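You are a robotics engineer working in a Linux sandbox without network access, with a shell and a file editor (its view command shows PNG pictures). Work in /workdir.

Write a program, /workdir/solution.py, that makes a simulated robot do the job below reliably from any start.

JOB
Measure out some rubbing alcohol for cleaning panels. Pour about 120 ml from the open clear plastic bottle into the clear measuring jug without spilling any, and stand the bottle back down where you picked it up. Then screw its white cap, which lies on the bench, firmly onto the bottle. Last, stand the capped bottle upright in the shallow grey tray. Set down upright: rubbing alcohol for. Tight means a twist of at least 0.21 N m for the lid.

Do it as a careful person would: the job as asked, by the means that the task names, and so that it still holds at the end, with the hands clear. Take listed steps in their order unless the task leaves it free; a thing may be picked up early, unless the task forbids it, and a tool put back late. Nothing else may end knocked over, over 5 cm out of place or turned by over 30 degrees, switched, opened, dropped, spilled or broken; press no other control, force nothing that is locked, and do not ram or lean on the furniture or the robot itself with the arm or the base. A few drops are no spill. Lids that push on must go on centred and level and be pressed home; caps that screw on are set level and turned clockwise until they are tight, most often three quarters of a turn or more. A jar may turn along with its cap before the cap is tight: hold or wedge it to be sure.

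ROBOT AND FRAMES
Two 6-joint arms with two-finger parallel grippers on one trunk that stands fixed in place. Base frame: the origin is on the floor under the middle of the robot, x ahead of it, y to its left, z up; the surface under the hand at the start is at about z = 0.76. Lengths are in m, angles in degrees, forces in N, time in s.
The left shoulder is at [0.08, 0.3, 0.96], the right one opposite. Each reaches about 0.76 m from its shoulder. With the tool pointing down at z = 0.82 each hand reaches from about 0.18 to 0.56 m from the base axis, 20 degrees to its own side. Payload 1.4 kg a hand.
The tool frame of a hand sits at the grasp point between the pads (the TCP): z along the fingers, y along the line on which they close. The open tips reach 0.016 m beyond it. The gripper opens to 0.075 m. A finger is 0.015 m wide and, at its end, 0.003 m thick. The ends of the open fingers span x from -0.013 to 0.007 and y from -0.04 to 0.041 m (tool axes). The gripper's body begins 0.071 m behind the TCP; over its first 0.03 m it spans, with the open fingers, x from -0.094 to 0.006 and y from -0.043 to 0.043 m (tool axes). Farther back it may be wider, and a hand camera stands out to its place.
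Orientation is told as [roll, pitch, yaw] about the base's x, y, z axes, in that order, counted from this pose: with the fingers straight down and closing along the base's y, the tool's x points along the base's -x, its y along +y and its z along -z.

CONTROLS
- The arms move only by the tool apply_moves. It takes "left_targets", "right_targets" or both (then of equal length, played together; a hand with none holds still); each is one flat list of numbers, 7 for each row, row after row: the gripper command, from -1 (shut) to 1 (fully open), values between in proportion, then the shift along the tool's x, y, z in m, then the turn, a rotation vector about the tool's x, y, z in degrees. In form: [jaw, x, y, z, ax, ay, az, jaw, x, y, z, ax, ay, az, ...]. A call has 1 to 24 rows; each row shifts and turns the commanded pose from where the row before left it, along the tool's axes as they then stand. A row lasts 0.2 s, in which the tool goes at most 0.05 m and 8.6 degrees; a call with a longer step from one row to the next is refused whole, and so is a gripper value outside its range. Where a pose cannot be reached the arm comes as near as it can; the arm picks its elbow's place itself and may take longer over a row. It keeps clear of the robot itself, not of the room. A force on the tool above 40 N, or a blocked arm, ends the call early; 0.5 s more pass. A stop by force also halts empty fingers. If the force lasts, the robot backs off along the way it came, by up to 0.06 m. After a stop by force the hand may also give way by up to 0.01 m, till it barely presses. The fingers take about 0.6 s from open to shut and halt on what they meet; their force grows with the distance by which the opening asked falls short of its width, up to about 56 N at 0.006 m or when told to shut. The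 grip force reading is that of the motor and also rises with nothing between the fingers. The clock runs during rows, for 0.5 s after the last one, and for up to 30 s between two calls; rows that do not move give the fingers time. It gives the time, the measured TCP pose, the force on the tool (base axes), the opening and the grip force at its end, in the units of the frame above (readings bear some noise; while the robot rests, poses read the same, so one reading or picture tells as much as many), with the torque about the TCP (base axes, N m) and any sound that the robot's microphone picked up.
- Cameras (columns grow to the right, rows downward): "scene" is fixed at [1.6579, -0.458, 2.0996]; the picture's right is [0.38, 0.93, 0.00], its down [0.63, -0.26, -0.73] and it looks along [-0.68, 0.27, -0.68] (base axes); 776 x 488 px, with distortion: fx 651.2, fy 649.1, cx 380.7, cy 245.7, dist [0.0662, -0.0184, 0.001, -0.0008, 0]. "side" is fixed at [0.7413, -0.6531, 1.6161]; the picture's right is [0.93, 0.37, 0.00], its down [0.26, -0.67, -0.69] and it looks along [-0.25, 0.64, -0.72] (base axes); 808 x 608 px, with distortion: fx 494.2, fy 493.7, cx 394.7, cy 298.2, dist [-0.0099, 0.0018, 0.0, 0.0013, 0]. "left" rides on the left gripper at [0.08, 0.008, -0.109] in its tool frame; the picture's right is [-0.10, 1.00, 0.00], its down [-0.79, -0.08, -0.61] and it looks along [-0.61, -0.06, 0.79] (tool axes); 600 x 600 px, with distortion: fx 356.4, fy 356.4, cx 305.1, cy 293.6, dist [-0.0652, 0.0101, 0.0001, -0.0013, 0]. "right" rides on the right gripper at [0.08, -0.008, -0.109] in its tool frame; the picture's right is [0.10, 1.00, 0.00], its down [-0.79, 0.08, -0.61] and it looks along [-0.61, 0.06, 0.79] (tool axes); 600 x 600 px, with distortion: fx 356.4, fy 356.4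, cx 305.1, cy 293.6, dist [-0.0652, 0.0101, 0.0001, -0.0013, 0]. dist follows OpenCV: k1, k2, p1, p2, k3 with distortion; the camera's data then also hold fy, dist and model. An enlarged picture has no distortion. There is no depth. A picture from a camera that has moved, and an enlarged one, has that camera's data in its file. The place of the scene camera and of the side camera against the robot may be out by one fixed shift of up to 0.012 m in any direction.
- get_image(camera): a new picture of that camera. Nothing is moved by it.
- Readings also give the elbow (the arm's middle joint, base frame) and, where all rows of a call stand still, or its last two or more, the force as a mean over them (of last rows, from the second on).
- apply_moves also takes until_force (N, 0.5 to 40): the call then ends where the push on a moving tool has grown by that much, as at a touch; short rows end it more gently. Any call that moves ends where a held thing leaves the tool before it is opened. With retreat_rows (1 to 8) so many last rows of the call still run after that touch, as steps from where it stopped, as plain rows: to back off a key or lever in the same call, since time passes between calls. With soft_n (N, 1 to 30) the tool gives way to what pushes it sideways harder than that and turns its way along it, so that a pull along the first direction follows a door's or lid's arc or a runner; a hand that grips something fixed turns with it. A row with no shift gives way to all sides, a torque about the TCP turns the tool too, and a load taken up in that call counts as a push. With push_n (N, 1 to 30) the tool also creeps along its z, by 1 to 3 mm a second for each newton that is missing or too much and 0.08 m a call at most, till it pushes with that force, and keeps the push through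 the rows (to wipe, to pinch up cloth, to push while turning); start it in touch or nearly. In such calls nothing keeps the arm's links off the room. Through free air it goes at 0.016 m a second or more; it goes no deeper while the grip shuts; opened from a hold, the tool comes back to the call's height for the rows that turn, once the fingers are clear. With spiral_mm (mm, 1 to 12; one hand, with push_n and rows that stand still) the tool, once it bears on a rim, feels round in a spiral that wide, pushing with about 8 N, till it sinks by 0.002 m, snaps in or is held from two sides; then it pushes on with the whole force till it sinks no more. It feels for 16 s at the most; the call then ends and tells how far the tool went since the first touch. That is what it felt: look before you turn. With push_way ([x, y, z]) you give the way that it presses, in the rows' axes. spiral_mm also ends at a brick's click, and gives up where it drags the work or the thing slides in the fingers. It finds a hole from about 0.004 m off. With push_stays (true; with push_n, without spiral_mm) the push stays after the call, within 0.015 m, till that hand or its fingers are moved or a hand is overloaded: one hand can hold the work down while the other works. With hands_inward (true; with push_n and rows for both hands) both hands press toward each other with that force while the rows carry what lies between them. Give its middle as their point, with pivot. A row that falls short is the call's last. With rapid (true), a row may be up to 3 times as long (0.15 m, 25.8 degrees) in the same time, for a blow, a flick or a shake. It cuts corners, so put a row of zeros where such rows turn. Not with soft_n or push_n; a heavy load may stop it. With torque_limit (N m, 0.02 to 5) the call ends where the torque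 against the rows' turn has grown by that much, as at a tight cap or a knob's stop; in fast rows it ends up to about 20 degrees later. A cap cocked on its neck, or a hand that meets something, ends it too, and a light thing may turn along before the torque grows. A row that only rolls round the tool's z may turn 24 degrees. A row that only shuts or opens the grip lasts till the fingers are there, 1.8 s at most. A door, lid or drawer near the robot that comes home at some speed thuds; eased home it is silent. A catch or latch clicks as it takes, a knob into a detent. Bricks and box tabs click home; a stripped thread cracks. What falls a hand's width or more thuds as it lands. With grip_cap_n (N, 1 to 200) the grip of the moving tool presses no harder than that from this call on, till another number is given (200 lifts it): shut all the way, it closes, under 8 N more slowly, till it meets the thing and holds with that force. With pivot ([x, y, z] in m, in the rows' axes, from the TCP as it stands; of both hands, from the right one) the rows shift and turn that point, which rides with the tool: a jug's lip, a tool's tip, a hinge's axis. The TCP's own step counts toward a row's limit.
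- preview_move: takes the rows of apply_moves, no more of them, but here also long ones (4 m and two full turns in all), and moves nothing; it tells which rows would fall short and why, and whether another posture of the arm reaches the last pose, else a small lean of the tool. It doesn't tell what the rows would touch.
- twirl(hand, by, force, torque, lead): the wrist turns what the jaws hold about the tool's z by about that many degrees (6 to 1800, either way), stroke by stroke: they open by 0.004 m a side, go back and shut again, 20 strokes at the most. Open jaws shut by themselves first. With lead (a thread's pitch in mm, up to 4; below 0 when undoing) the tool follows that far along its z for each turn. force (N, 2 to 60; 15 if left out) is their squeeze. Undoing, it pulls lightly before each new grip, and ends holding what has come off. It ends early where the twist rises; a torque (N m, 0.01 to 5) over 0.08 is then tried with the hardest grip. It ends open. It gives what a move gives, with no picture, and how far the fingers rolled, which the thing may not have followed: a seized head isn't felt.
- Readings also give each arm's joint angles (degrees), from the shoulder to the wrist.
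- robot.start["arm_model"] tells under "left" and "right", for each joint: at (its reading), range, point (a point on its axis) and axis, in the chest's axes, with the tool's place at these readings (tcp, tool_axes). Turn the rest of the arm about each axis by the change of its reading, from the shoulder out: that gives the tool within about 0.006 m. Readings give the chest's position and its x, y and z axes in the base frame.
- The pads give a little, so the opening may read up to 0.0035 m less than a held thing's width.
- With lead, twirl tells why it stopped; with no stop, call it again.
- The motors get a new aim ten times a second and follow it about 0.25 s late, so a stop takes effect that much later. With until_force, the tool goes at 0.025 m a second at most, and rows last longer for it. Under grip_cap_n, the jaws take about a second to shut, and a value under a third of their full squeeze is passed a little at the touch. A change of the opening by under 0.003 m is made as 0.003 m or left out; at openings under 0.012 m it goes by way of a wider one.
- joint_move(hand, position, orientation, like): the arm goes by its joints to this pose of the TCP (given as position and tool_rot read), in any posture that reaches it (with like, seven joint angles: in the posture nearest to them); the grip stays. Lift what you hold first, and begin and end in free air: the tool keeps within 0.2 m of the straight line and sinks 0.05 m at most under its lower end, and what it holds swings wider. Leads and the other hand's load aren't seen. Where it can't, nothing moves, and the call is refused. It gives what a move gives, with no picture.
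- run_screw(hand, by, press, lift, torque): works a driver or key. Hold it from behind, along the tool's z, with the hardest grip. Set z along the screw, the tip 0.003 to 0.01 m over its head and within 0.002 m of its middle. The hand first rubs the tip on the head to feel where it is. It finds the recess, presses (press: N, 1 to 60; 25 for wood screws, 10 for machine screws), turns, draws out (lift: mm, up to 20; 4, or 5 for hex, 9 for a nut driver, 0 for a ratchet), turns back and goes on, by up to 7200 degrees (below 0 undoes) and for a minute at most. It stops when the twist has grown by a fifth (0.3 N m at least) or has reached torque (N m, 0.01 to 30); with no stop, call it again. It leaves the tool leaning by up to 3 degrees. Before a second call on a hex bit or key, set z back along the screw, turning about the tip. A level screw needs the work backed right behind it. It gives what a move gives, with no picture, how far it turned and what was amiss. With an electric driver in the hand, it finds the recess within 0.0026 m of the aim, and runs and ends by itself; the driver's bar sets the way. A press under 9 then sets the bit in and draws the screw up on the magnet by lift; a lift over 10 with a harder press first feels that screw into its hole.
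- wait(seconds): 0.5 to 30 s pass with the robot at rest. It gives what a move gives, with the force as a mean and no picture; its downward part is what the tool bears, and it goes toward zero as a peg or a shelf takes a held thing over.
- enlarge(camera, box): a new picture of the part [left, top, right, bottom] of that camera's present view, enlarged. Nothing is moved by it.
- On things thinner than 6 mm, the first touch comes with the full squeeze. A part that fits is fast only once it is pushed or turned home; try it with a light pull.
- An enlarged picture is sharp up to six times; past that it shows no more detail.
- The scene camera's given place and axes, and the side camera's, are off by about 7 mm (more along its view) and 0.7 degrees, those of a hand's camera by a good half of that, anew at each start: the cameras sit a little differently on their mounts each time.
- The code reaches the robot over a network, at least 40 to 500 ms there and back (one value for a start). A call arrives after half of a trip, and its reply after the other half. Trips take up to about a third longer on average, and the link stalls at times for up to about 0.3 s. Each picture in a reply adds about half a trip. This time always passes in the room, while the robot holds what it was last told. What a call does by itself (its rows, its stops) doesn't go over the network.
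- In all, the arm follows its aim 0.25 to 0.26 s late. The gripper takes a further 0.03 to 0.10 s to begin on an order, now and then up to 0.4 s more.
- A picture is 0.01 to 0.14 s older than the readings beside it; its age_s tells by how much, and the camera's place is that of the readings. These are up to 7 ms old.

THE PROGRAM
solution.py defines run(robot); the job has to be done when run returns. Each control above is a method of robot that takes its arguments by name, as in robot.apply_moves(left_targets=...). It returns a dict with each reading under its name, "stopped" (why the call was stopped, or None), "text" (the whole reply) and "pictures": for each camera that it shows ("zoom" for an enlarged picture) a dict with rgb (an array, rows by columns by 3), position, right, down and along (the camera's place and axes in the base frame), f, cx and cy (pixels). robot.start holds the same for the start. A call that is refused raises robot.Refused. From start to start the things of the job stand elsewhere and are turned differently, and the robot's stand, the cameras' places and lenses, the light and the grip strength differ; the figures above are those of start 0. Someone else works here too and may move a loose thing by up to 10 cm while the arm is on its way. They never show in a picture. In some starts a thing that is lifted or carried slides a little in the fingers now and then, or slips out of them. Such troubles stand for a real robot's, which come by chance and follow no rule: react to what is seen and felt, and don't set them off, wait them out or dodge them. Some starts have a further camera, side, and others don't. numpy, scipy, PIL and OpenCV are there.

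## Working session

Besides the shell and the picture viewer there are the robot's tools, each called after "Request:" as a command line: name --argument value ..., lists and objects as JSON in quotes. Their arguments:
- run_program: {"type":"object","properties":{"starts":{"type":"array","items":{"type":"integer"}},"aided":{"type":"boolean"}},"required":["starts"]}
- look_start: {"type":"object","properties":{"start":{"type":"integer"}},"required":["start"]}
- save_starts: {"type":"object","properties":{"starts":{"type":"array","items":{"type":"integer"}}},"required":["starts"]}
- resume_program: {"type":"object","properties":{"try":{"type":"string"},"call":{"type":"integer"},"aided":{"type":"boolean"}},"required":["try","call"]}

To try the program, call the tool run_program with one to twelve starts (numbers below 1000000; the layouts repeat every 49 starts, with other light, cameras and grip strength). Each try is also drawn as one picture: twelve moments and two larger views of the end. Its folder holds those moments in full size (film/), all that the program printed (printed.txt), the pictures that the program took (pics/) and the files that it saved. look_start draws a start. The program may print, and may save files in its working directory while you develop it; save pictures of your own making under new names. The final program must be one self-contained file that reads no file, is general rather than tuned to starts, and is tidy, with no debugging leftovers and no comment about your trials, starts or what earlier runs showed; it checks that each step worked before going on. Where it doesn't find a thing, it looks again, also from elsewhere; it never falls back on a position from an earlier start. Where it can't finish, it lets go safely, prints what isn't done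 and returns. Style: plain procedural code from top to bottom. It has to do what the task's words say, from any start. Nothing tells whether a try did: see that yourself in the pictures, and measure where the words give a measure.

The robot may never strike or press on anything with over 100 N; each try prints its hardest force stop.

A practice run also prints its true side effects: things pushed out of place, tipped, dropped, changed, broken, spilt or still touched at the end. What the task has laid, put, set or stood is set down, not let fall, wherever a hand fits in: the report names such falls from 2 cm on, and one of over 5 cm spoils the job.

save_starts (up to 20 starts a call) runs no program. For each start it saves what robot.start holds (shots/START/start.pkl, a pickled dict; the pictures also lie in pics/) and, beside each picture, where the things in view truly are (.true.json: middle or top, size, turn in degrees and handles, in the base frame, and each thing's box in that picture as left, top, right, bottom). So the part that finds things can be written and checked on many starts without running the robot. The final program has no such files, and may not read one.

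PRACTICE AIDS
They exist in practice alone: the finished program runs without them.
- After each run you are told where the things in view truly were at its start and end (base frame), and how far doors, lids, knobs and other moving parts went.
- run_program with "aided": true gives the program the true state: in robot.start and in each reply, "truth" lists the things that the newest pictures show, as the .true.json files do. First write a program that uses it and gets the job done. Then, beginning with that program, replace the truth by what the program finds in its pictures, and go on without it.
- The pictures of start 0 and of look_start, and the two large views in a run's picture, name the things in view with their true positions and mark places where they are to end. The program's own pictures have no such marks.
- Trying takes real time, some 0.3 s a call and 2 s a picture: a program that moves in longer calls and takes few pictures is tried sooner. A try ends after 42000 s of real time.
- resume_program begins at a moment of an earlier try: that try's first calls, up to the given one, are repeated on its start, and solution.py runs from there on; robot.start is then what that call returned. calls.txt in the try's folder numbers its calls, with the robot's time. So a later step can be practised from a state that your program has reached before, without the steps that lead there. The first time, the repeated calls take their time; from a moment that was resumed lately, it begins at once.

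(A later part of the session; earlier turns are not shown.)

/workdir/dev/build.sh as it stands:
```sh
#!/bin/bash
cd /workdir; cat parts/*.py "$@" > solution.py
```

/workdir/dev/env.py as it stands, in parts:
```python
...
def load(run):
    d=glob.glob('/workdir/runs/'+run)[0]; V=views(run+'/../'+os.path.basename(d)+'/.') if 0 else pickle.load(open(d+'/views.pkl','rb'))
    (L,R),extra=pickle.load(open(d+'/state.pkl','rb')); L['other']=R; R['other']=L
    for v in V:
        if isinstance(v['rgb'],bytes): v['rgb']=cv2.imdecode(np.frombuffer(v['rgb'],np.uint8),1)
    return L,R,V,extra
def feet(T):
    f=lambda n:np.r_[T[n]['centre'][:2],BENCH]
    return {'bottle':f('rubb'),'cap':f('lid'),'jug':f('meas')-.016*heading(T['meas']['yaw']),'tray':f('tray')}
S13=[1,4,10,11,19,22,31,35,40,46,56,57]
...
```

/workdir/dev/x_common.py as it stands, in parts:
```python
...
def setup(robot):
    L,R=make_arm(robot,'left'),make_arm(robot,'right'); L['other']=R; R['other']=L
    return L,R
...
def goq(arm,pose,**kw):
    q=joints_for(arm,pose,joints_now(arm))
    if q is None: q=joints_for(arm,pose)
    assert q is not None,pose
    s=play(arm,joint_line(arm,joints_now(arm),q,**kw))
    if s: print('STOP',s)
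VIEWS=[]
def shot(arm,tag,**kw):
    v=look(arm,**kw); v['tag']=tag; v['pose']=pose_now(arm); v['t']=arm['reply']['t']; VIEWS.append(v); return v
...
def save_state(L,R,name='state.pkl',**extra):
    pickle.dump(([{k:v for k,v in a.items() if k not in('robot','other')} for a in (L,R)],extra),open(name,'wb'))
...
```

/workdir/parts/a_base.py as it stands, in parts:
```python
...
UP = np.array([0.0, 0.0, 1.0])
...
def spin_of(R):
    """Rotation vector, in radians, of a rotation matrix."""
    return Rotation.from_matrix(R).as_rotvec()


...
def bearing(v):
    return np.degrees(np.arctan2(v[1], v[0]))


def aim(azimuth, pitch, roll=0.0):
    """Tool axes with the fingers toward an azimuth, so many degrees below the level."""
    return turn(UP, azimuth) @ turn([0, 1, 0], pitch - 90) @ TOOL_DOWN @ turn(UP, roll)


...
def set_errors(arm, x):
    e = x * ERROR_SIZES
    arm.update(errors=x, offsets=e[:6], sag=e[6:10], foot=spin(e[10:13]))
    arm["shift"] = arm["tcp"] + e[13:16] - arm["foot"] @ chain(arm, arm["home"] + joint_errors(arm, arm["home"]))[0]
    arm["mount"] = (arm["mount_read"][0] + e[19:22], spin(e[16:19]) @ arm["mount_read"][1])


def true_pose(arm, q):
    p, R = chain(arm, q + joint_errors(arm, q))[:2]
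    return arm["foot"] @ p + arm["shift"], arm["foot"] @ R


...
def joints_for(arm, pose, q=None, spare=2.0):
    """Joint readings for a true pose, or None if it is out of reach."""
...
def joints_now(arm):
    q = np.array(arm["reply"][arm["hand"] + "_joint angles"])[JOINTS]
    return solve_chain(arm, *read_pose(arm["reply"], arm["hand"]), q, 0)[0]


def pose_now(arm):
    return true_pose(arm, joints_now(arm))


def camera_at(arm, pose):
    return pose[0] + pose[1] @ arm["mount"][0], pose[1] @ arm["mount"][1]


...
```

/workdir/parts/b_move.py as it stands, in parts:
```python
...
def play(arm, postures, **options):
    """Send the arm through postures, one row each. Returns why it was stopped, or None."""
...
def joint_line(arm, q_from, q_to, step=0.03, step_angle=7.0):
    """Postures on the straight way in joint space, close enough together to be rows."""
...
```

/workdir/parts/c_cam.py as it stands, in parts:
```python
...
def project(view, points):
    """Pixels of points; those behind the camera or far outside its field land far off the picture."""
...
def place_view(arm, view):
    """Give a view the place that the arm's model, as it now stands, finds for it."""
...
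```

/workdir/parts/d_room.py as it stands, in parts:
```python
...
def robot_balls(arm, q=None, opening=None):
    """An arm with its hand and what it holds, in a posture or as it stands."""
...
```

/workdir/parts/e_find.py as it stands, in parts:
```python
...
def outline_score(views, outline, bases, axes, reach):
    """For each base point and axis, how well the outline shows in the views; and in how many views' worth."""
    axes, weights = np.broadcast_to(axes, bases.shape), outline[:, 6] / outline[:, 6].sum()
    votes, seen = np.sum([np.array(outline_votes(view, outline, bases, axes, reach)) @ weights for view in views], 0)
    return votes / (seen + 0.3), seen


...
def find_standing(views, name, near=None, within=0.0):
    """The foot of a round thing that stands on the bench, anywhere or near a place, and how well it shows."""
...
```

View /workdir/v/a.png

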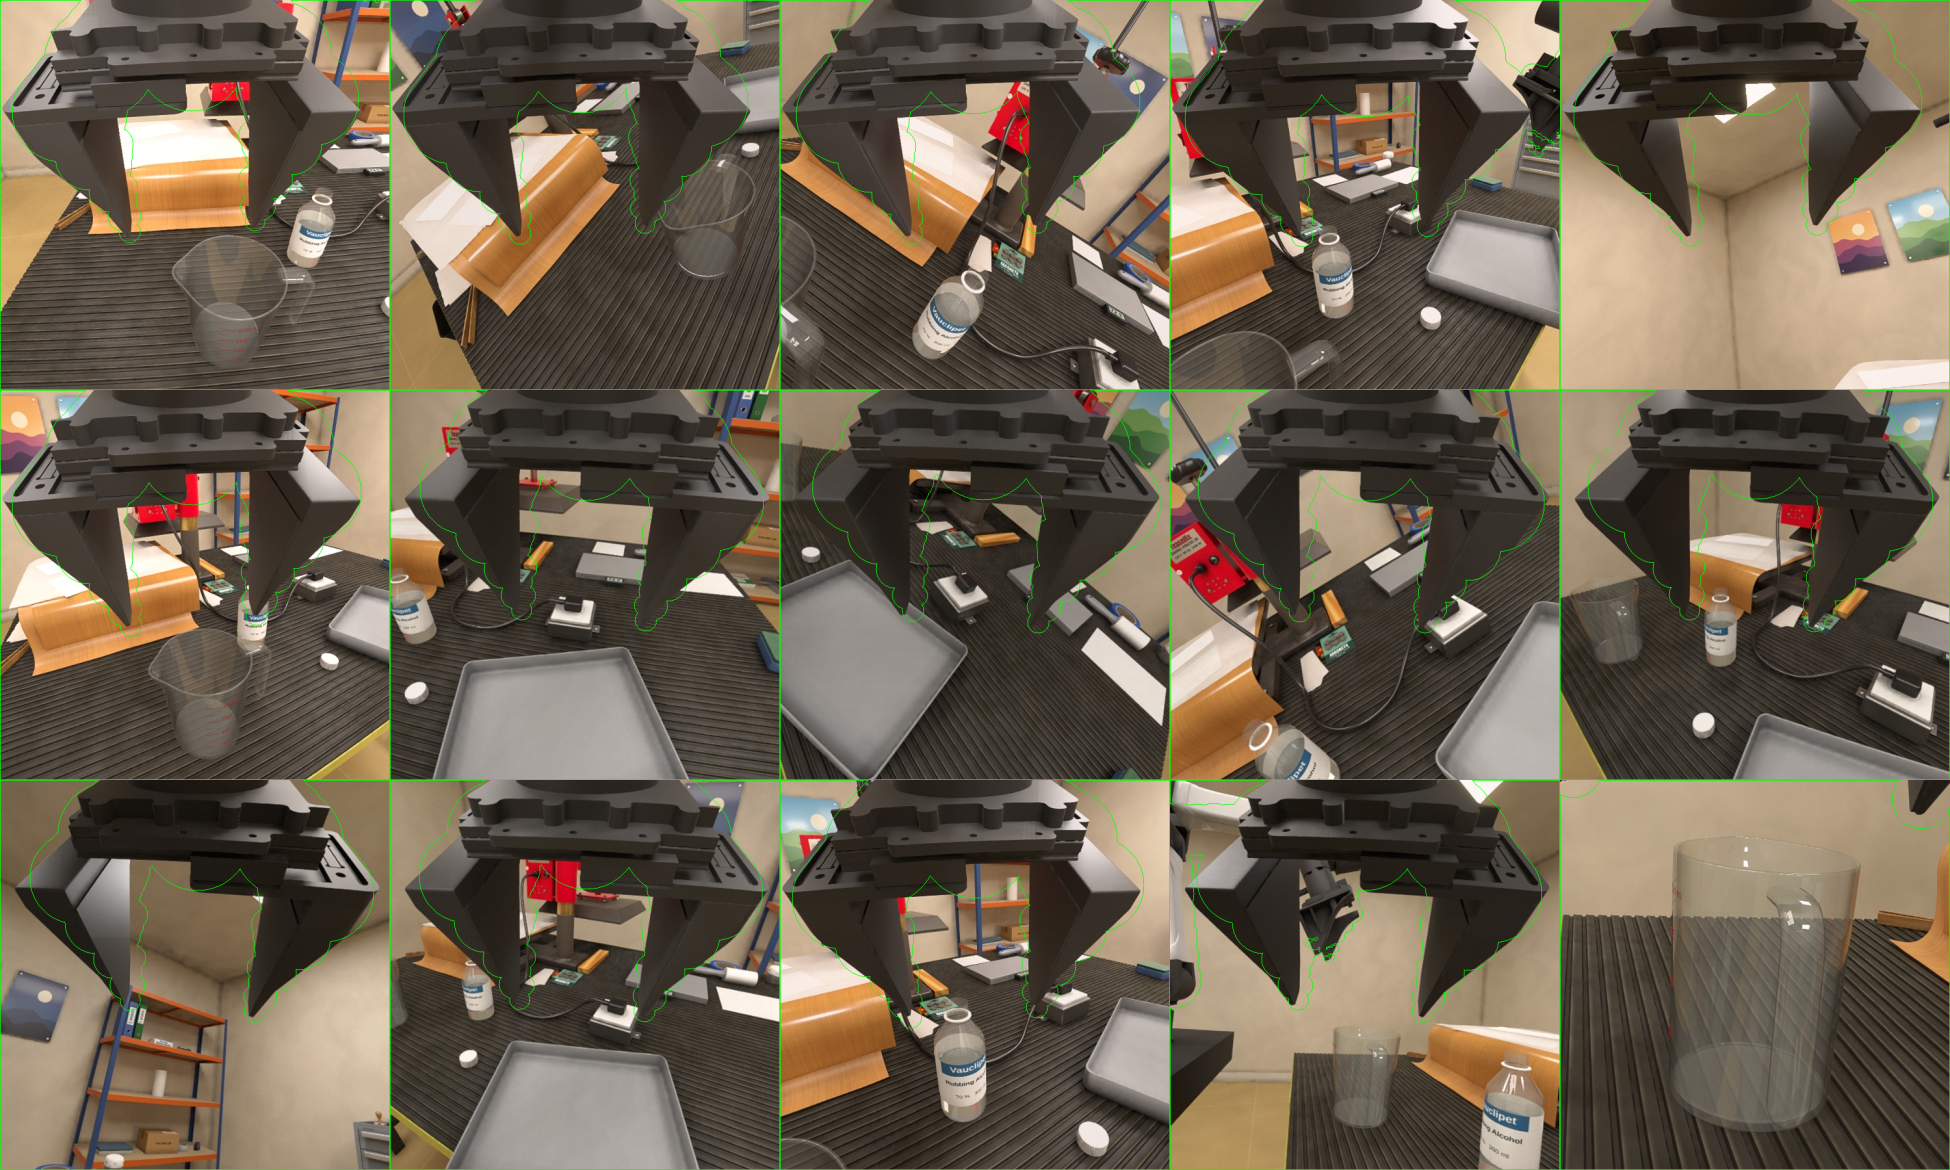

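```bash
cd /workdir && cat > dev/t_find3.py <<'EOF'
exec(open('/workdir/dev/env.py').read())
for s in [1,11,19,40,57]:
    L,R,V,e=load(f'013_start{s}'); F=feet(e['truth'])
    for arm in (L,R):
        print(s,arm['hand'],'x',arm['errors'].round(1))
        for i,v in enumerate(V):
            if v['hand']!=arm['hand'] or not v.get('levelled'): continue
            place_view(arm,v); C,A=camera_at(arm,true_pose(arm,v['q']))
            out='   %2d %-5s res %s %.1f'%(i,v['tag'],np.degrees(spin_of(v['A']@A.T)).round(2),1000*(v['C'][2]-C[2]))
            for n in ('bottle','cap'):
                seen=outline_score([v],OUTLINES[n],F[n][None],UP,.002)[1][0]
                if seen>.6:
                    p,sc=find_standing([v],n,F[n],0.03); out+=f' {n[0]} {((p-F[n])[:2]*1000).round(0)} {sc:.2f}'
            print(out,flush=True)
EOF
python3 dev/t_find3.py
```

```text
1 left x [-1.3 -0.9  0.2  0.4  0.1  2.7  0.7  0.2 -0.3  0.3  0.2 -0.6  0.3 -0.  -0.  -0.4 -0.1 -0.8 -0.5 -0.4  0.1 -0.1]
    0 cal   res [ 0.01  0.06 -0.2 ] 1.7 b [-2. -1.] 0.39 c [-2. -2.] 0.47
    1 cal   res [-0.02 -0.17 -0.01] -0.9 c [-3. -3.] 0.52
    2 cal   res [-0.01 -0.16  0.24] -1.0 b [2. 7.] 0.44
    3 cal   res [0.11 0.16 0.11] 1.4 b [2. 2.] 0.39 c [2. 1.] 0.54
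    5 rest  res [ 0.07 -0.06 -0.09] -1.2 c [-1. -2.] 0.53
   12 peek  res [-0.06  0.15 -0.  ] 0.1 b [7. 6.] 0.41
1 right x [-0.3  0.1  0.1  0.  -0.2  0.1  0.5  0.1  0.5  0.3  0.1 -1.6 -0.1  0.  -0.  -0.5  0.9 -0.4 -0.1 -1.   0.6  0.6]
    6 cal   res [-0.01 -0.02 -0.09] 0.6 b [-4.  2.] 0.42 c [-3.  2.] 0.57
    7 cal   res [ 0.05 -0.07  0.17] -1.2 c [-5.  1.] 0.57
    8 cal   res [ 0.05 -0.04 -0.03] -0.3 b [-4.  0.] 0.42
    9 cal   res [-0.04  0.15 -0.17] 0.4 b [-4. -1.] 0.41 c [-4. -1.] 0.58
   11 rest  res [-0.08 -0.07  0.15] -0.1 c [-4.  1.] 0.56
   13 watch res [-0.06  0.01 -0.03] 0.4
11 left x [ 0.5 -4.1  0.4  1.6 -0.7  0.5  1.7  0.7  2.   0.2  0.2 -2.4 -0.1 -0.  -0.  -0.7 -1.5 -1.   0.8 -1.  -3.2  0.9]
    1 cal   res [ 0.13 -0.22 -0.11] -5.7
    2 cal   res [ 0.14 -0.17  0.35] 1.5 b [-16.  14.] 0.43 c [-11.  12.] 0.56
    3 cal   res [0.34 0.17 0.08] 2.1 b [-29.  23.] 0.37 c [-21.  19.] 0.53
    5 rest  res [ 0.06 -0.35 -0.28] -0.9 c [-23.   8.] 0.51
   12 peek  res [-0.23  0.88 -0.19] 1.1 b [-10.   5.] 0.35 c [-10.   4.] 0.57
11 right x [-0.3  3.5  0.3 -1.  -0.3 -0.2  0.1  0.2 -0.2  0.7  0.  -1.5 -0.1 -0.  -0.  -0.7  0.5  0.4 -0.  -0.9  0.   0.4]
    6 cal   res [-0.    0.24  0.08] 4.6 c [17.  6.] 0.56
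    7 cal   res [ 0.13 -0.29  0.16] -1.7
    8 cal   res [ 0.08 -0.16  0.02] -1.0 b [12. 13.] 0.45 c [14. 13.] 0.59
    9 cal   res [ 0.18 -0.2  -0.12] -3.3 b [ 6. 12.] 0.41 c [ 9. 13.] 0.57
   11 rest  res [-0.08  0.26  0.02] 1.5 b [19.  5.] 0.37 c [17.  5.] 0.55
   13 watch res [-0.19  0.05 -0.14] 0.7
19 left x [-0.5  0.5  0.4 -0.  -0.3  0.4  0.4 -0.2 -0.2  0.1  0.4 -0.9  0.1 -0.   0.   0.7  0.2 -1.4 -0.1 -0.   0.2 -0.5]
    0 cal   res [-0.07  0.02 -0.02] 0.6
    1 cal   res [-0.03 -0.1  -0.15] -0.0 b [11. -6.] 0.19
    2 cal   res [ 0.03 -0.1   0.06] -0.1
    3 cal   res [-0.01 -0.02  0.09] -0.8 b [13. -6.] 0.29 c [13. -6.] 0.54
    5 rest  res [ 0.04  0.07 -0.12] 0.3 c [13. -5.] 0.53
   12 peek  res [0.06 0.08 0.15] 0.3 b [13. -8.] 0.36
19 right x [-0.1  0.5  0.2  0.2 -0.1  0.2 -0.1  0.2  0.1  1.  -0.1 -1.3 -0.  -0.  -0.  -0.4 -0.2 -0.7 -0.1 -0.1  0.5  0.1]
    6 cal   res [0.09 0.   0.02] 0.2 b [-1. -6.] 0.42 c [-0. -5.] 0.57
    7 cal   res [ 0.04 -0.03  0.15] -0.6 b [-2. -9.] 0.42 c [-1. -7.] 0.56
    8 cal   res [ 0.01 -0.04 -0.06] -0.1
    9 cal   res [-0.02  0.05 -0.14] 0.1 c [ 1. -4.] 0.50
   11 rest  res [-0.05 -0.06  0.08] 0.4 b [ 0. -7.] 0.40 c [ 0. -6.] 0.56
   13 watch res [-0.09  0.03 -0.05] -0.1
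40 left x [-0.2  0.  -0.2 -0.6  0.3  0.1  0.2 -0.  -0.1  0.1  1.  -0.4  0.  -0.   0.   0.3  1.  -1.2 -0.1  0.1  0.3 -0.3]
    0 cal   res [-0.1  -0.03  0.11] -0.0 b [10. -1.] 0.38 c [10. -2.] 0.54
    1 cal   res [-0.01 -0.1  -0.11] 0.2 c [ 6. -9.] 0.46
    2 cal   res [ 0.   -0.11  0.18] -0.1 b [9. 6.] 0.45
    3 cal   res [-0.39  1.93  0.  ] 6.4 b [-2. -8.] 0.36 c [ -1. -11.] 0.55
    5 rest  res [ 0.15 -0.04 -0.17] -0.4 b [ 9. -5.] 0.32 c [10. -6.] 0.53
   12 peek  res [ 0.1  -0.03 -0.01] -0.6 b [11. -3.] 0.41 c [12. -4.] 0.57
40 right x [-0.3  0.1  0.2  0.4 -0.5 -1.   0.1  0.2 -0.   0.5 -0.3 -1.3 -0.1  0.   0.   0.1  0.7  0.3 -0.6  0.8  1.5 -0.3]
    6 cal   res [-0.14  0.01 -0.32] 0.9 b [ 1. -1.] 0.38 c [2. 1.] 0.50
    7 cal   res [0.09 0.07 0.17] -0.4 c [-1.  3.] 0.44
    8 cal   res [0.08 0.01 0.07] 0.9 b [3. 3.] 0.38
    9 cal   res [ 0.04  0.   -0.09] -1.5 b [-2.  0.] 0.41 c [-1.  1.] 0.55
   11 rest  res [-0.01 -0.08  0.15] 0.4 b [-1.  1.] 0.37 c [0. 3.] 0.53
   13 watch res [-0.13 -0.04 -0.06] -0.3 b [-4. -1.] 0.36 c [-2.  2.] 0.51
57 left x [ 0.  -1.4 -0.1  0.1 -0.8 -0.7  1.4  0.1  0.8  0.3  0.3 -0.8 -0.   0.  -0.   0.1  0.9 -1.2  0.  -1.   0.3  0.1]
    0 cal   res [-0.05 -0.18  0.03] -2.6 b [-10.   5.] 0.34 c [-8.  2.] 0.55
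    1 cal   res [-0.04 -0.02 -0.12] -0.4
    2 cal   res [ 0.05 -0.1   0.03] -0.4 b [-10.   4.] 0.44 c [-9.  4.] 0.58
    3 cal   res [0.11 0.16 0.21] 2.2 b [-9.  8.] 0.37 c [-8.  8.] 0.57
    5 rest  res [ 0.07 -0.06 -0.11] 0.8 c [-8.  3.] 0.55
   12 peek  res [-0.02  0.21  0.03] 0.4 b [-7.  5.] 0.39
57 right x [ 0.   0.  -0.  -0.   0.5 -0.1  0.4  0.2  0.6  0.4 -0.2 -0.9 -0.   0.   0.  -0.3 -0.5 -1.4 -0.4  1.3  1.1 -0.3]
    6 cal   res [ 0.01 -0.    0.07] 0.8 b [0. 0.] 0.42
    7 cal   res [0.09 0.04 0.08] 0.0
    8 cal   res [ 0.01 -0.06 -0.01] 0.9 b [ 1. -1.] 0.44
    9 cal   res [ 0.08 -0.05 -0.11] -1.3 b [-1. -0.] 0.43 c [1. 1.] 0.54
   11 rest  res [-0.12 -0.02  0.03] -0.0 c [0. 1.] 0.53
   13 watch res [-0.07  0.05 -0.07] -0.5 c [ 1. -1.] 0.54
```

```bash
cd /workdir && cat > dev/t_cal2.py <<'EOF'
exec(open('/workdir/dev/env.py').read())
# gather true camera poses (levelled + cap/bottle landmark)
D={}
for s in S13:
    L,R,V,e=load(f'013_start{s}'); F=feet(e['truth'])
    for arm in (L,R):
        obs=[]
        for i,v in enumerate(V):
            if v['hand']!=arm['hand'] or not v.get('levelled'): continue
            place_view(arm,v); xy=None
            for n,lim in (('bottle',.33),('cap',.45)):
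                seen=outline_score([v],OUTLINES[n],F[n][None],UP,.002)[1][0]
                if seen>.6:
                    p,sc=find_standing([v],n,F[n],0.03)
                    if sc>lim: xy=v['C'][:2]-(p-F[n])[:2]
            obs.append((v['q'],v['C'][2],v['A'],xy))
        D[s,arm['hand']]=({k:x for k,x in arm.items() if k not in('other',)},obs)
pickle.dump(D,open('v/cal2.pkl','wb'))
EOF
python3 dev/t_cal2.py
cat > dev/t_cal3.py <<'EOF'
exec(open('/workdir/dev/env.py').read())
D=pickle.load(open('v/cal2.pkl','rb'))
ERROR_SIZES=np.r_[[2,4,4,5,4,4],[0.08,0.15,0.6,0.6],np.radians([0.3,1.0,0.2]),[0.03]*3,np.radians([0.4]*3),[0.003]*3]
for k,(arm,obs) in D.items():
    def res(x):
        set_errors(arm,x); rows=[]
        for q,h,A0,xy in obs:
            C,A=camera_at(arm,true_pose(arm,q))
            rows.append(np.r_[np.degrees(spin_of(A0@A.T))/.15,(h-C[2])/.001,(xy-C[:2])/.001 if xy is not None else [0,0]])
        return np.array(rows)
    x=least_squares(lambda x:np.r_[x,np.concatenate([r/(1+r@r/16)**.25 for r in res(x)])],np.zeros(22)).x
    r=res(x); e=x*ERROR_SIZES
    print(k[0],k[1][0],'off',e[:6].round(1),'sag',e[6:10].round(2),'foot',np.degrees(e[10:13]).round(1),'tcp',(e[13:16]*1000).round(0),'mnt',(e[19:]*1000).round(0),'rms',np.sqrt((r**2).mean(0)).round(1),'shift',(arm['shift']*1000).round())
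EOF
python3 dev/t_cal3.py
```

```text
1 l off [ 0.3 -0.7  1.6  0.4  1.1  8.3] sag [ 0.07  0.02 -0.13  0.18] foot [-0.2 -0.9 -0. ] tcp [-1. -1.  1.] mnt [ 1. -0.  3.] rms [0.6 1.3 0.9 1.5 0.6 1. ] shift [24.  1.  0.]
1 r off [-0.1  0.7 -0.7  0.7 -0.4  0.3] sag [ 0.04 -0.    0.24  0.15] foot [ 0.1 -1.7 -0. ] tcp [ 4. -0. -3.] mnt [-4.  1.  3.] rms [0.3 0.6 0.8 0.6 0.4 0.5] shift [ 31.   1. -11.]
4 l off [-0.5  0.7  1.1  2.  -1.   1.2] sag [ 0.05 -0.    0.07  0.09] foot [ 0.  -1.4  0. ] tcp [-2. -0.  1.] mnt [-0.  1.  3.] rms [0.5 0.6 0.6 0.6 0.3 0.7] shift [36.  1. -1.]
4 r off [ 0.1  0.7 -0.9  0.9  0.8 -3.4] sag [0.01 0.01 0.19 0.41] foot [ 0.  -0.9  0. ] tcp [ 0. -1.  2.] mnt [2. 2. 1.] rms [0.5 0.3 0.5 0.3 0.2 0.2] shift [15.  4. -3.]
10 l off [ 0.6  0.8  2.7 -1.4  3.   0.8] sag [0.02 0.03 0.21 0.25] foot [-0.1 -1.1 -0. ] tcp [-5.  2.  2.] mnt [-2.  1.  3.] rms [0.5 0.8 0.8 0.8 0.3 0.4] shift [23. -4. 11.]
10 r off [ 0.3  0.3 -1.6 -0.2  1.1 -2.5] sag [ 0.03 -0.02  0.44  0.84] foot [ 0.2 -1.   0. ] tcp [ 4.  1. -3.] mnt [-1.  1.  5.] rms [0.5 0.7 0.8 0.9 0.3 0.4] shift [ 10.   7. -12.]
11 l off [-0.1 -7.1 13.1 -4.1 -2.3  0.5] sag [0.13 0.18 1.34 0.09] foot [-0. -2.  0.] tcp [-11. -13.  -5.] mnt [-2. -6.  1.] rms [1.9 2.9 1.7 3.2 1.3 3. ] shift [73. -7.  2.]
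11 r off [-1.3  3.7 -1.7 -1.4 -1.3 -1.5] sag [-0.    0.02  0.22  0.29] foot [-0.2 -1.1 -0. ] tcp [-6. -6. -5.] mnt [-4. -2. -3.] rms [0.8 1.9 0.7 3.1 1.  1.2] shift [ 2. -3.  3.]
19 l off [-0.4  0.6  0.4  0.6 -0.9  1. ] sag [ 0.03 -0.04 -0.09  0.09] foot [ 0.2 -1.   0. ] tcp [-11.   6.   4.] mnt [ 0.  0. -1.] rms [0.3 0.4 0.7 0.5 0.1 0.1] shift [8. 9. 2.]
19 r off [0.2 0.3 0.7 1.5 0.  0.8] sag [ 0.02  0.01 -0.05  0.67] foot [ 0.  -1.3  0. ] tcp [ 2.  7. -4.] mnt [-2.  1. -1.] rms [0.4 0.3 0.7 0.3 0.4 0.3] shift [27. -4. -4.]
22 l off [ 0.5  0.1  1.5 -0.6  2.5 -0.6] sag [0.02 0.03 0.01 0.21] foot [-0.  -0.6 -0. ] tcp [-7.  0.  4.] mnt [ 3. -3. -3.] rms [0.6 0.3 0.7 0.8 0.4 0.6] shift [ 7. -5.  7.]
22 r off [ 0.4  0.1 -0.2  3.   1.5 -2.8] sag [ 0.02  0.03 -0.22  0.45] foot [-0.1 -1.3  0. ] tcp [-4. -2.  3.] mnt [ 0. -3. -3.] rms [0.4 0.5 0.9 1.1 0.3 0.3] shift [29.  0. -8.]
31 l off [ 0.2  0.5  0.9 -1.5  0.5  2.3] sag [0.05 0.03 0.1  0.31] foot [-0.  -1.1 -0. ] tcp [-5.  3.  4.] mnt [ 5.  4. -1.] rms [1.  0.4 1.  0.6 0.3 0.4] shift [12.  4.  6.]
31 r off [ 0.1  0.1 -0.1  5.5 -0.2 -0. ] sag [ 0.07  0.02 -0.01  0.27] foot [-0.2 -1.4 -0. ] tcp [-2.  1.  0.] mnt [-1.  6. -3.] rms [0.6 0.7 0.8 1.  0.2 0.5] shift [ 43.  -3. -12.]
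35 l off [ 0.1  0.5  1.4 -2.6  0.2 -1.9] sag [0.03 0.01 0.14 0.16] foot [ 0.  -0.8 -0. ] tcp [-3.  3.  0.] mnt [-0.  3.  3.] rms [0.5 0.3 0.6 0.4 0.4 0.3] shift [7. 2. 6.]
35 r off [ 0.2 -0.9  2.4  0.4 -0.6  1.6] sag [ 0.07 -0.05  0.61  0.48] foot [ 0.1 -1.8  0. ] tcp [ 0.  2. -1.] mnt [-5. -1.  1.] rms [1.3 1.9 0.8 3.2 1.4 1. ] shift [43. -0. -7.]
40 l off [ 0.2  0.4 -0.1 -3.6  1.4  0.6] sag [ 0.04 -0.01 -0.07  0.16] foot [ 0.  -0.5 -0. ] tcp [-3.  1.  5.] mnt [ 9.  1. -0.] rms [1.3 5.5 0.8 2.9 4.5 2.5] shift [-10.  -0.   7.]
40 r off [-0.5  0.1  0.6  2.1 -1.6 -2.8] sag [-0.01  0.01  0.09  0.27] foot [-0.  -1.3 -0. ] tcp [-1.  0. -0.] mnt [ 2.  3. -2.] rms [0.6 0.4 1.1 1.2 0.6 0.8] shift [31. -0. -8.]
46 l off [-0.   0.4 -0.   1.8  0.3  1.8] sag [0.03 0.   0.06 0.27] foot [ 0.  -0.7  0. ] tcp [0. 1. 1.] mnt [-1. -0.  0.] rms [0.5 0.6 0.7 0.8 0.4 0.4] shift [19.  2. -2.]
46 r off [-0.4 -0.1 -0.4  0.7 -0.6 -4.1] sag [ 0.02  0.05 -0.14  0.28] foot [ 0.1 -1.1 -0. ] tcp [ 1. -0. -2.] mnt [-5. -2.  1.] rms [0.6 0.7 0.9 1.5 0.6 0.8] shift [20.  5. -9.]
56 l off [-0.2 -0.2  0.5  1.3 -1.   1.2] sag [ 0.01  0.01 -0.05  0.36] foot [0.1 0.  0. ] tcp [-6.  0.  4.] mnt [ 2. -0. -2.] rms [0.7 0.5 0.7 0.4 0.4 0.6] shift [2. 5. 4.]
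56 r off [-0.5  0.3 -0.6  1.9 -1.8  0.8] sag [ 0.07  0.02 -0.29  0.18] foot [-0.2 -1.1 -0. ] tcp [-3. -3. -2.] mnt [ 3. -3. -2.] rms [0.4 0.4 0.9 1.  0.4 0.2] shift [21. -8. -9.]
57 l off [-0.2 -1.5  0.7 -1.  -2.5 -2. ] sag [0.11 0.02 0.46 0.18] foot [ 0.  -0.8  0. ] tcp [ 2. -2.  2.] mnt [-4.  0.  3.] rms [0.4 1.1 0.7 1.5 0.5 1. ] shift [14.  3. -4.]
57 r off [ 0.2  0.2 -0.3 -0.1  1.7 -0. ] sag [0.03 0.03 0.29 0.29] foot [-0. -1.  0.] tcp [ 0. -0. -1.] mnt [ 5.  3. -1.] rms [0.5 0.2 0.4 0.7 0.1 0.3] shift [15.  3. -6.]
```

```bash
cd /workdir && cat > dev/x9.py <<'EOF'
def run(robot):
  L,R=setup(robot)
  try:
    T={t['name'][:4].strip():t for t in robot.start['truth'] if 'centre' in t and 'size' in t}
    c=np.array(T['lid']['centre'])
    for arm in (L,R):
        p,Rr=pose_now(arm); goq(arm,(p+.14*UP,aim(bearing(p-arm['points'][0]),62)))
    rng=np.random.default_rng(1)
    for arm in (L,R):
        s=arm['side']; o=arm['other']
        goq(o,(np.array([.25,-.5*s,1.08]),aim(-45*s,60))); ob=robot_balls(o)
        for p,az,pitch,roll in (((.36,.30,1.05),0,70,0),((.42,.42,1.04),15,65,60),((.46,.10,1.04),-30,55,-60),((.38,.14,1.04),-35,62,0)):
            goq(arm,(np.array(p)*[1,s,1],aim(az*s,pitch,roll*s))); v=shot(arm,'cal')
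        n=0
        for _ in range(20000):
            p=np.array([rng.uniform(.25,.62),s*rng.uniform(-.15,.5),rng.uniform(.98,1.1)])
            Rr=aim(bearing(p-arm['points'][0])+rng.uniform(-70,70),rng.uniform(20,85),rng.uniform(-110,110))
            C,A=camera_at(arm,(p,Rr)); u=project({**arm['lens'],'C':C,'A':A},c)
            if not (40<u[0]<560 and 30<u[1]<230) or np.linalg.norm(C-c)>.5 or A[2,2]>-.2: continue
            q=joints_for(arm,(p,Rr),None,5)
            if q is None: continue
            line=joint_line(arm,joints_now(arm),q); B=np.vstack([robot_balls(arm,x) for x in line[::2]])
            if (B[:,2]-B[:,3])[B[:,0]>.25].min()<.955 or (B[:,0]+B[:,3]).max()>c[0]+.2 or (np.linalg.norm(B[:,None,:3]-ob[None,:,:3],axis=2)-B[:,None,3]-ob[None,:,3]).min()<.03: continue
            play(arm,line); v=shot(arm,'rnd'); n+=1
            if n==20: break
        goq(arm,(np.array([.33,.3*s,1.05]),aim(-20*s,65)))
    save_state(L,R,truth=T)
  finally:
    for v in VIEWS: v['rgb']=cv2.imencode('.png',v['rgb'])[1].tobytes()
    pickle.dump(VIEWS,open('views.pkl','wb'))
EOF
dev/build.sh dev/x_common.py dev/x9.py
```

```text
(no output)
```

Request:
run_program --starts '[11,35,1,40]' --aided true

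```text
start 11: the program ran to its end; ended at 219 s after 103 calls; force stops 0; side effects: none; picture: runs/014_start11/film.png
truly, at the start (base frame, m): rubbing alcohol bottle middle [0.653, -0.089, 0.839], turned 46.0 degrees; measuring jug middle [0.583, 0.266, 0.832], turned -50.0 degrees; tray for finished work top [0.582, -0.338, 0.764], turned 106.0 degrees; tray for finished work middle [0.582, -0.338, 0.777], turned 106.0 degrees; lid middle [0.58, -0.08, 0.768], turned -90.0 degrees; press plug middle [0.815, -0.3, 0.814], turned -180.0 degrees
truly, at the end (base frame, m): rubbing alcohol bottle middle [0.653, -0.089, 0.839], turned 46.0 degrees; measuring jug middle [0.583, 0.266, 0.832], turned -50.0 degrees; tray for finished work top [0.582, -0.338, 0.764], turned 106.0 degrees; tray for finished work middle [0.582, -0.338, 0.777], turned 106.0 degrees; lid middle [0.58, -0.08, 0.768], turned -90.0 degrees

start 35: the program ran to its end; ended at 185 s after 104 calls; force stops 0; side effects: none; picture: runs/014_start35/film.png
truly, at the start (base frame, m): rubbing alcohol bottle middle [0.522, -0.2, 0.839], turned -8.0 degrees; measuring jug middle [0.585, 0.019, 0.832], turned -93.0 degrees; tray for finished work top [0.467, -0.442, 0.764], turned 91.0 degrees; tray for finished work middle [0.467, -0.442, 0.777], turned 91.0 degrees; lid middle [0.48, -0.03, 0.768], turned -90.0 degrees; press plug middle [0.715, -0.25, 0.814], turned -180.0 degrees
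truly, at the end (base frame, m): rubbing alcohol bottle middle [0.522, -0.2, 0.839], turned -8.0 degrees; measuring jug middle [0.585, 0.019, 0.832], turned -93.0 degrees; tray for finished work top [0.467, -0.442, 0.764], turned 91.0 degrees; tray for finished work middle [0.467, -0.442, 0.777], turned 91.0 degrees; lid middle [0.48, -0.03, 0.768], turned -90.0 degrees

start 1: the program ran to its end; ended at 229 s after 105 calls; force stops 0; side effects: none; picture: runs/014_start1/film.png
truly, at the start (base frame, m): rubbing alcohol bottle middle [0.604, -0.034, 0.839], turned 32.0 degrees; measuring jug middle [0.521, 0.322, 0.832], turned 162.0 degrees; tray for finished work top [0.489, -0.359, 0.764], turned 6.0 degrees; tray for finished work middle [0.489, -0.359, 0.777], turned 6.0 degrees; lid middle [0.48, -0.03, 0.768], turned -90.0 degrees; press plug middle [0.715, -0.25, 0.814], turned -180.0 degrees
truly, at the end (base frame, m): rubbing alcohol bottle middle [0.604, -0.034, 0.839], turned 32.0 degrees; measuring jug middle [0.521, 0.322, 0.832], turned 162.0 degrees; tray for finished work top [0.489, -0.359, 0.764], turned 6.0 degrees; tray for finished work middle [0.489, -0.359, 0.777], turned 6.0 degrees; lid middle [0.48, -0.03, 0.768], turned -90.0 degrees; press plug middle [0.715, -0.25, 0.814], turned -180.0 degrees

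start 40: the program ran to its end; ended at 198 s after 104 calls; force stops 0; side effects: none; picture: runs/014_start40/film.png
truly, at the start (base frame, m): rubbing alcohol bottle middle [0.522, 0.037, 0.839], turned -24.0 degrees; measuring jug middle [0.452, 0.187, 0.832], turned 81.0 degrees; tray for finished work top [0.416, -0.154, 0.764], turned 175.0 degrees; tray for finished work middle [0.416, -0.154, 0.777], turned 175.0 degrees; press plug middle [0.665, -0.2, 0.814], turned -180.0 degrees; lid middle [0.43, 0.02, 0.768], turned -90.0 degrees; press cord middle [0.738, 0.084, 0.855]; sponge middle [0.65, -0.66, 0.776]
truly, at the end (base frame, m): rubbing alcohol bottle middle [0.522, 0.037, 0.839], turned -24.0 degrees; measuring jug middle [0.452, 0.187, 0.832], turned 81.0 degrees; tray for finished work top [0.416, -0.154, 0.764], turned 175.0 degrees; tray for finished work middle [0.416, -0.154, 0.777], turned 175.0 degrees; press plug middle [0.665, -0.2, 0.814], turned -180.0 degrees; lid middle [0.43, 0.02, 0.768], turned -90.0 degrees
```

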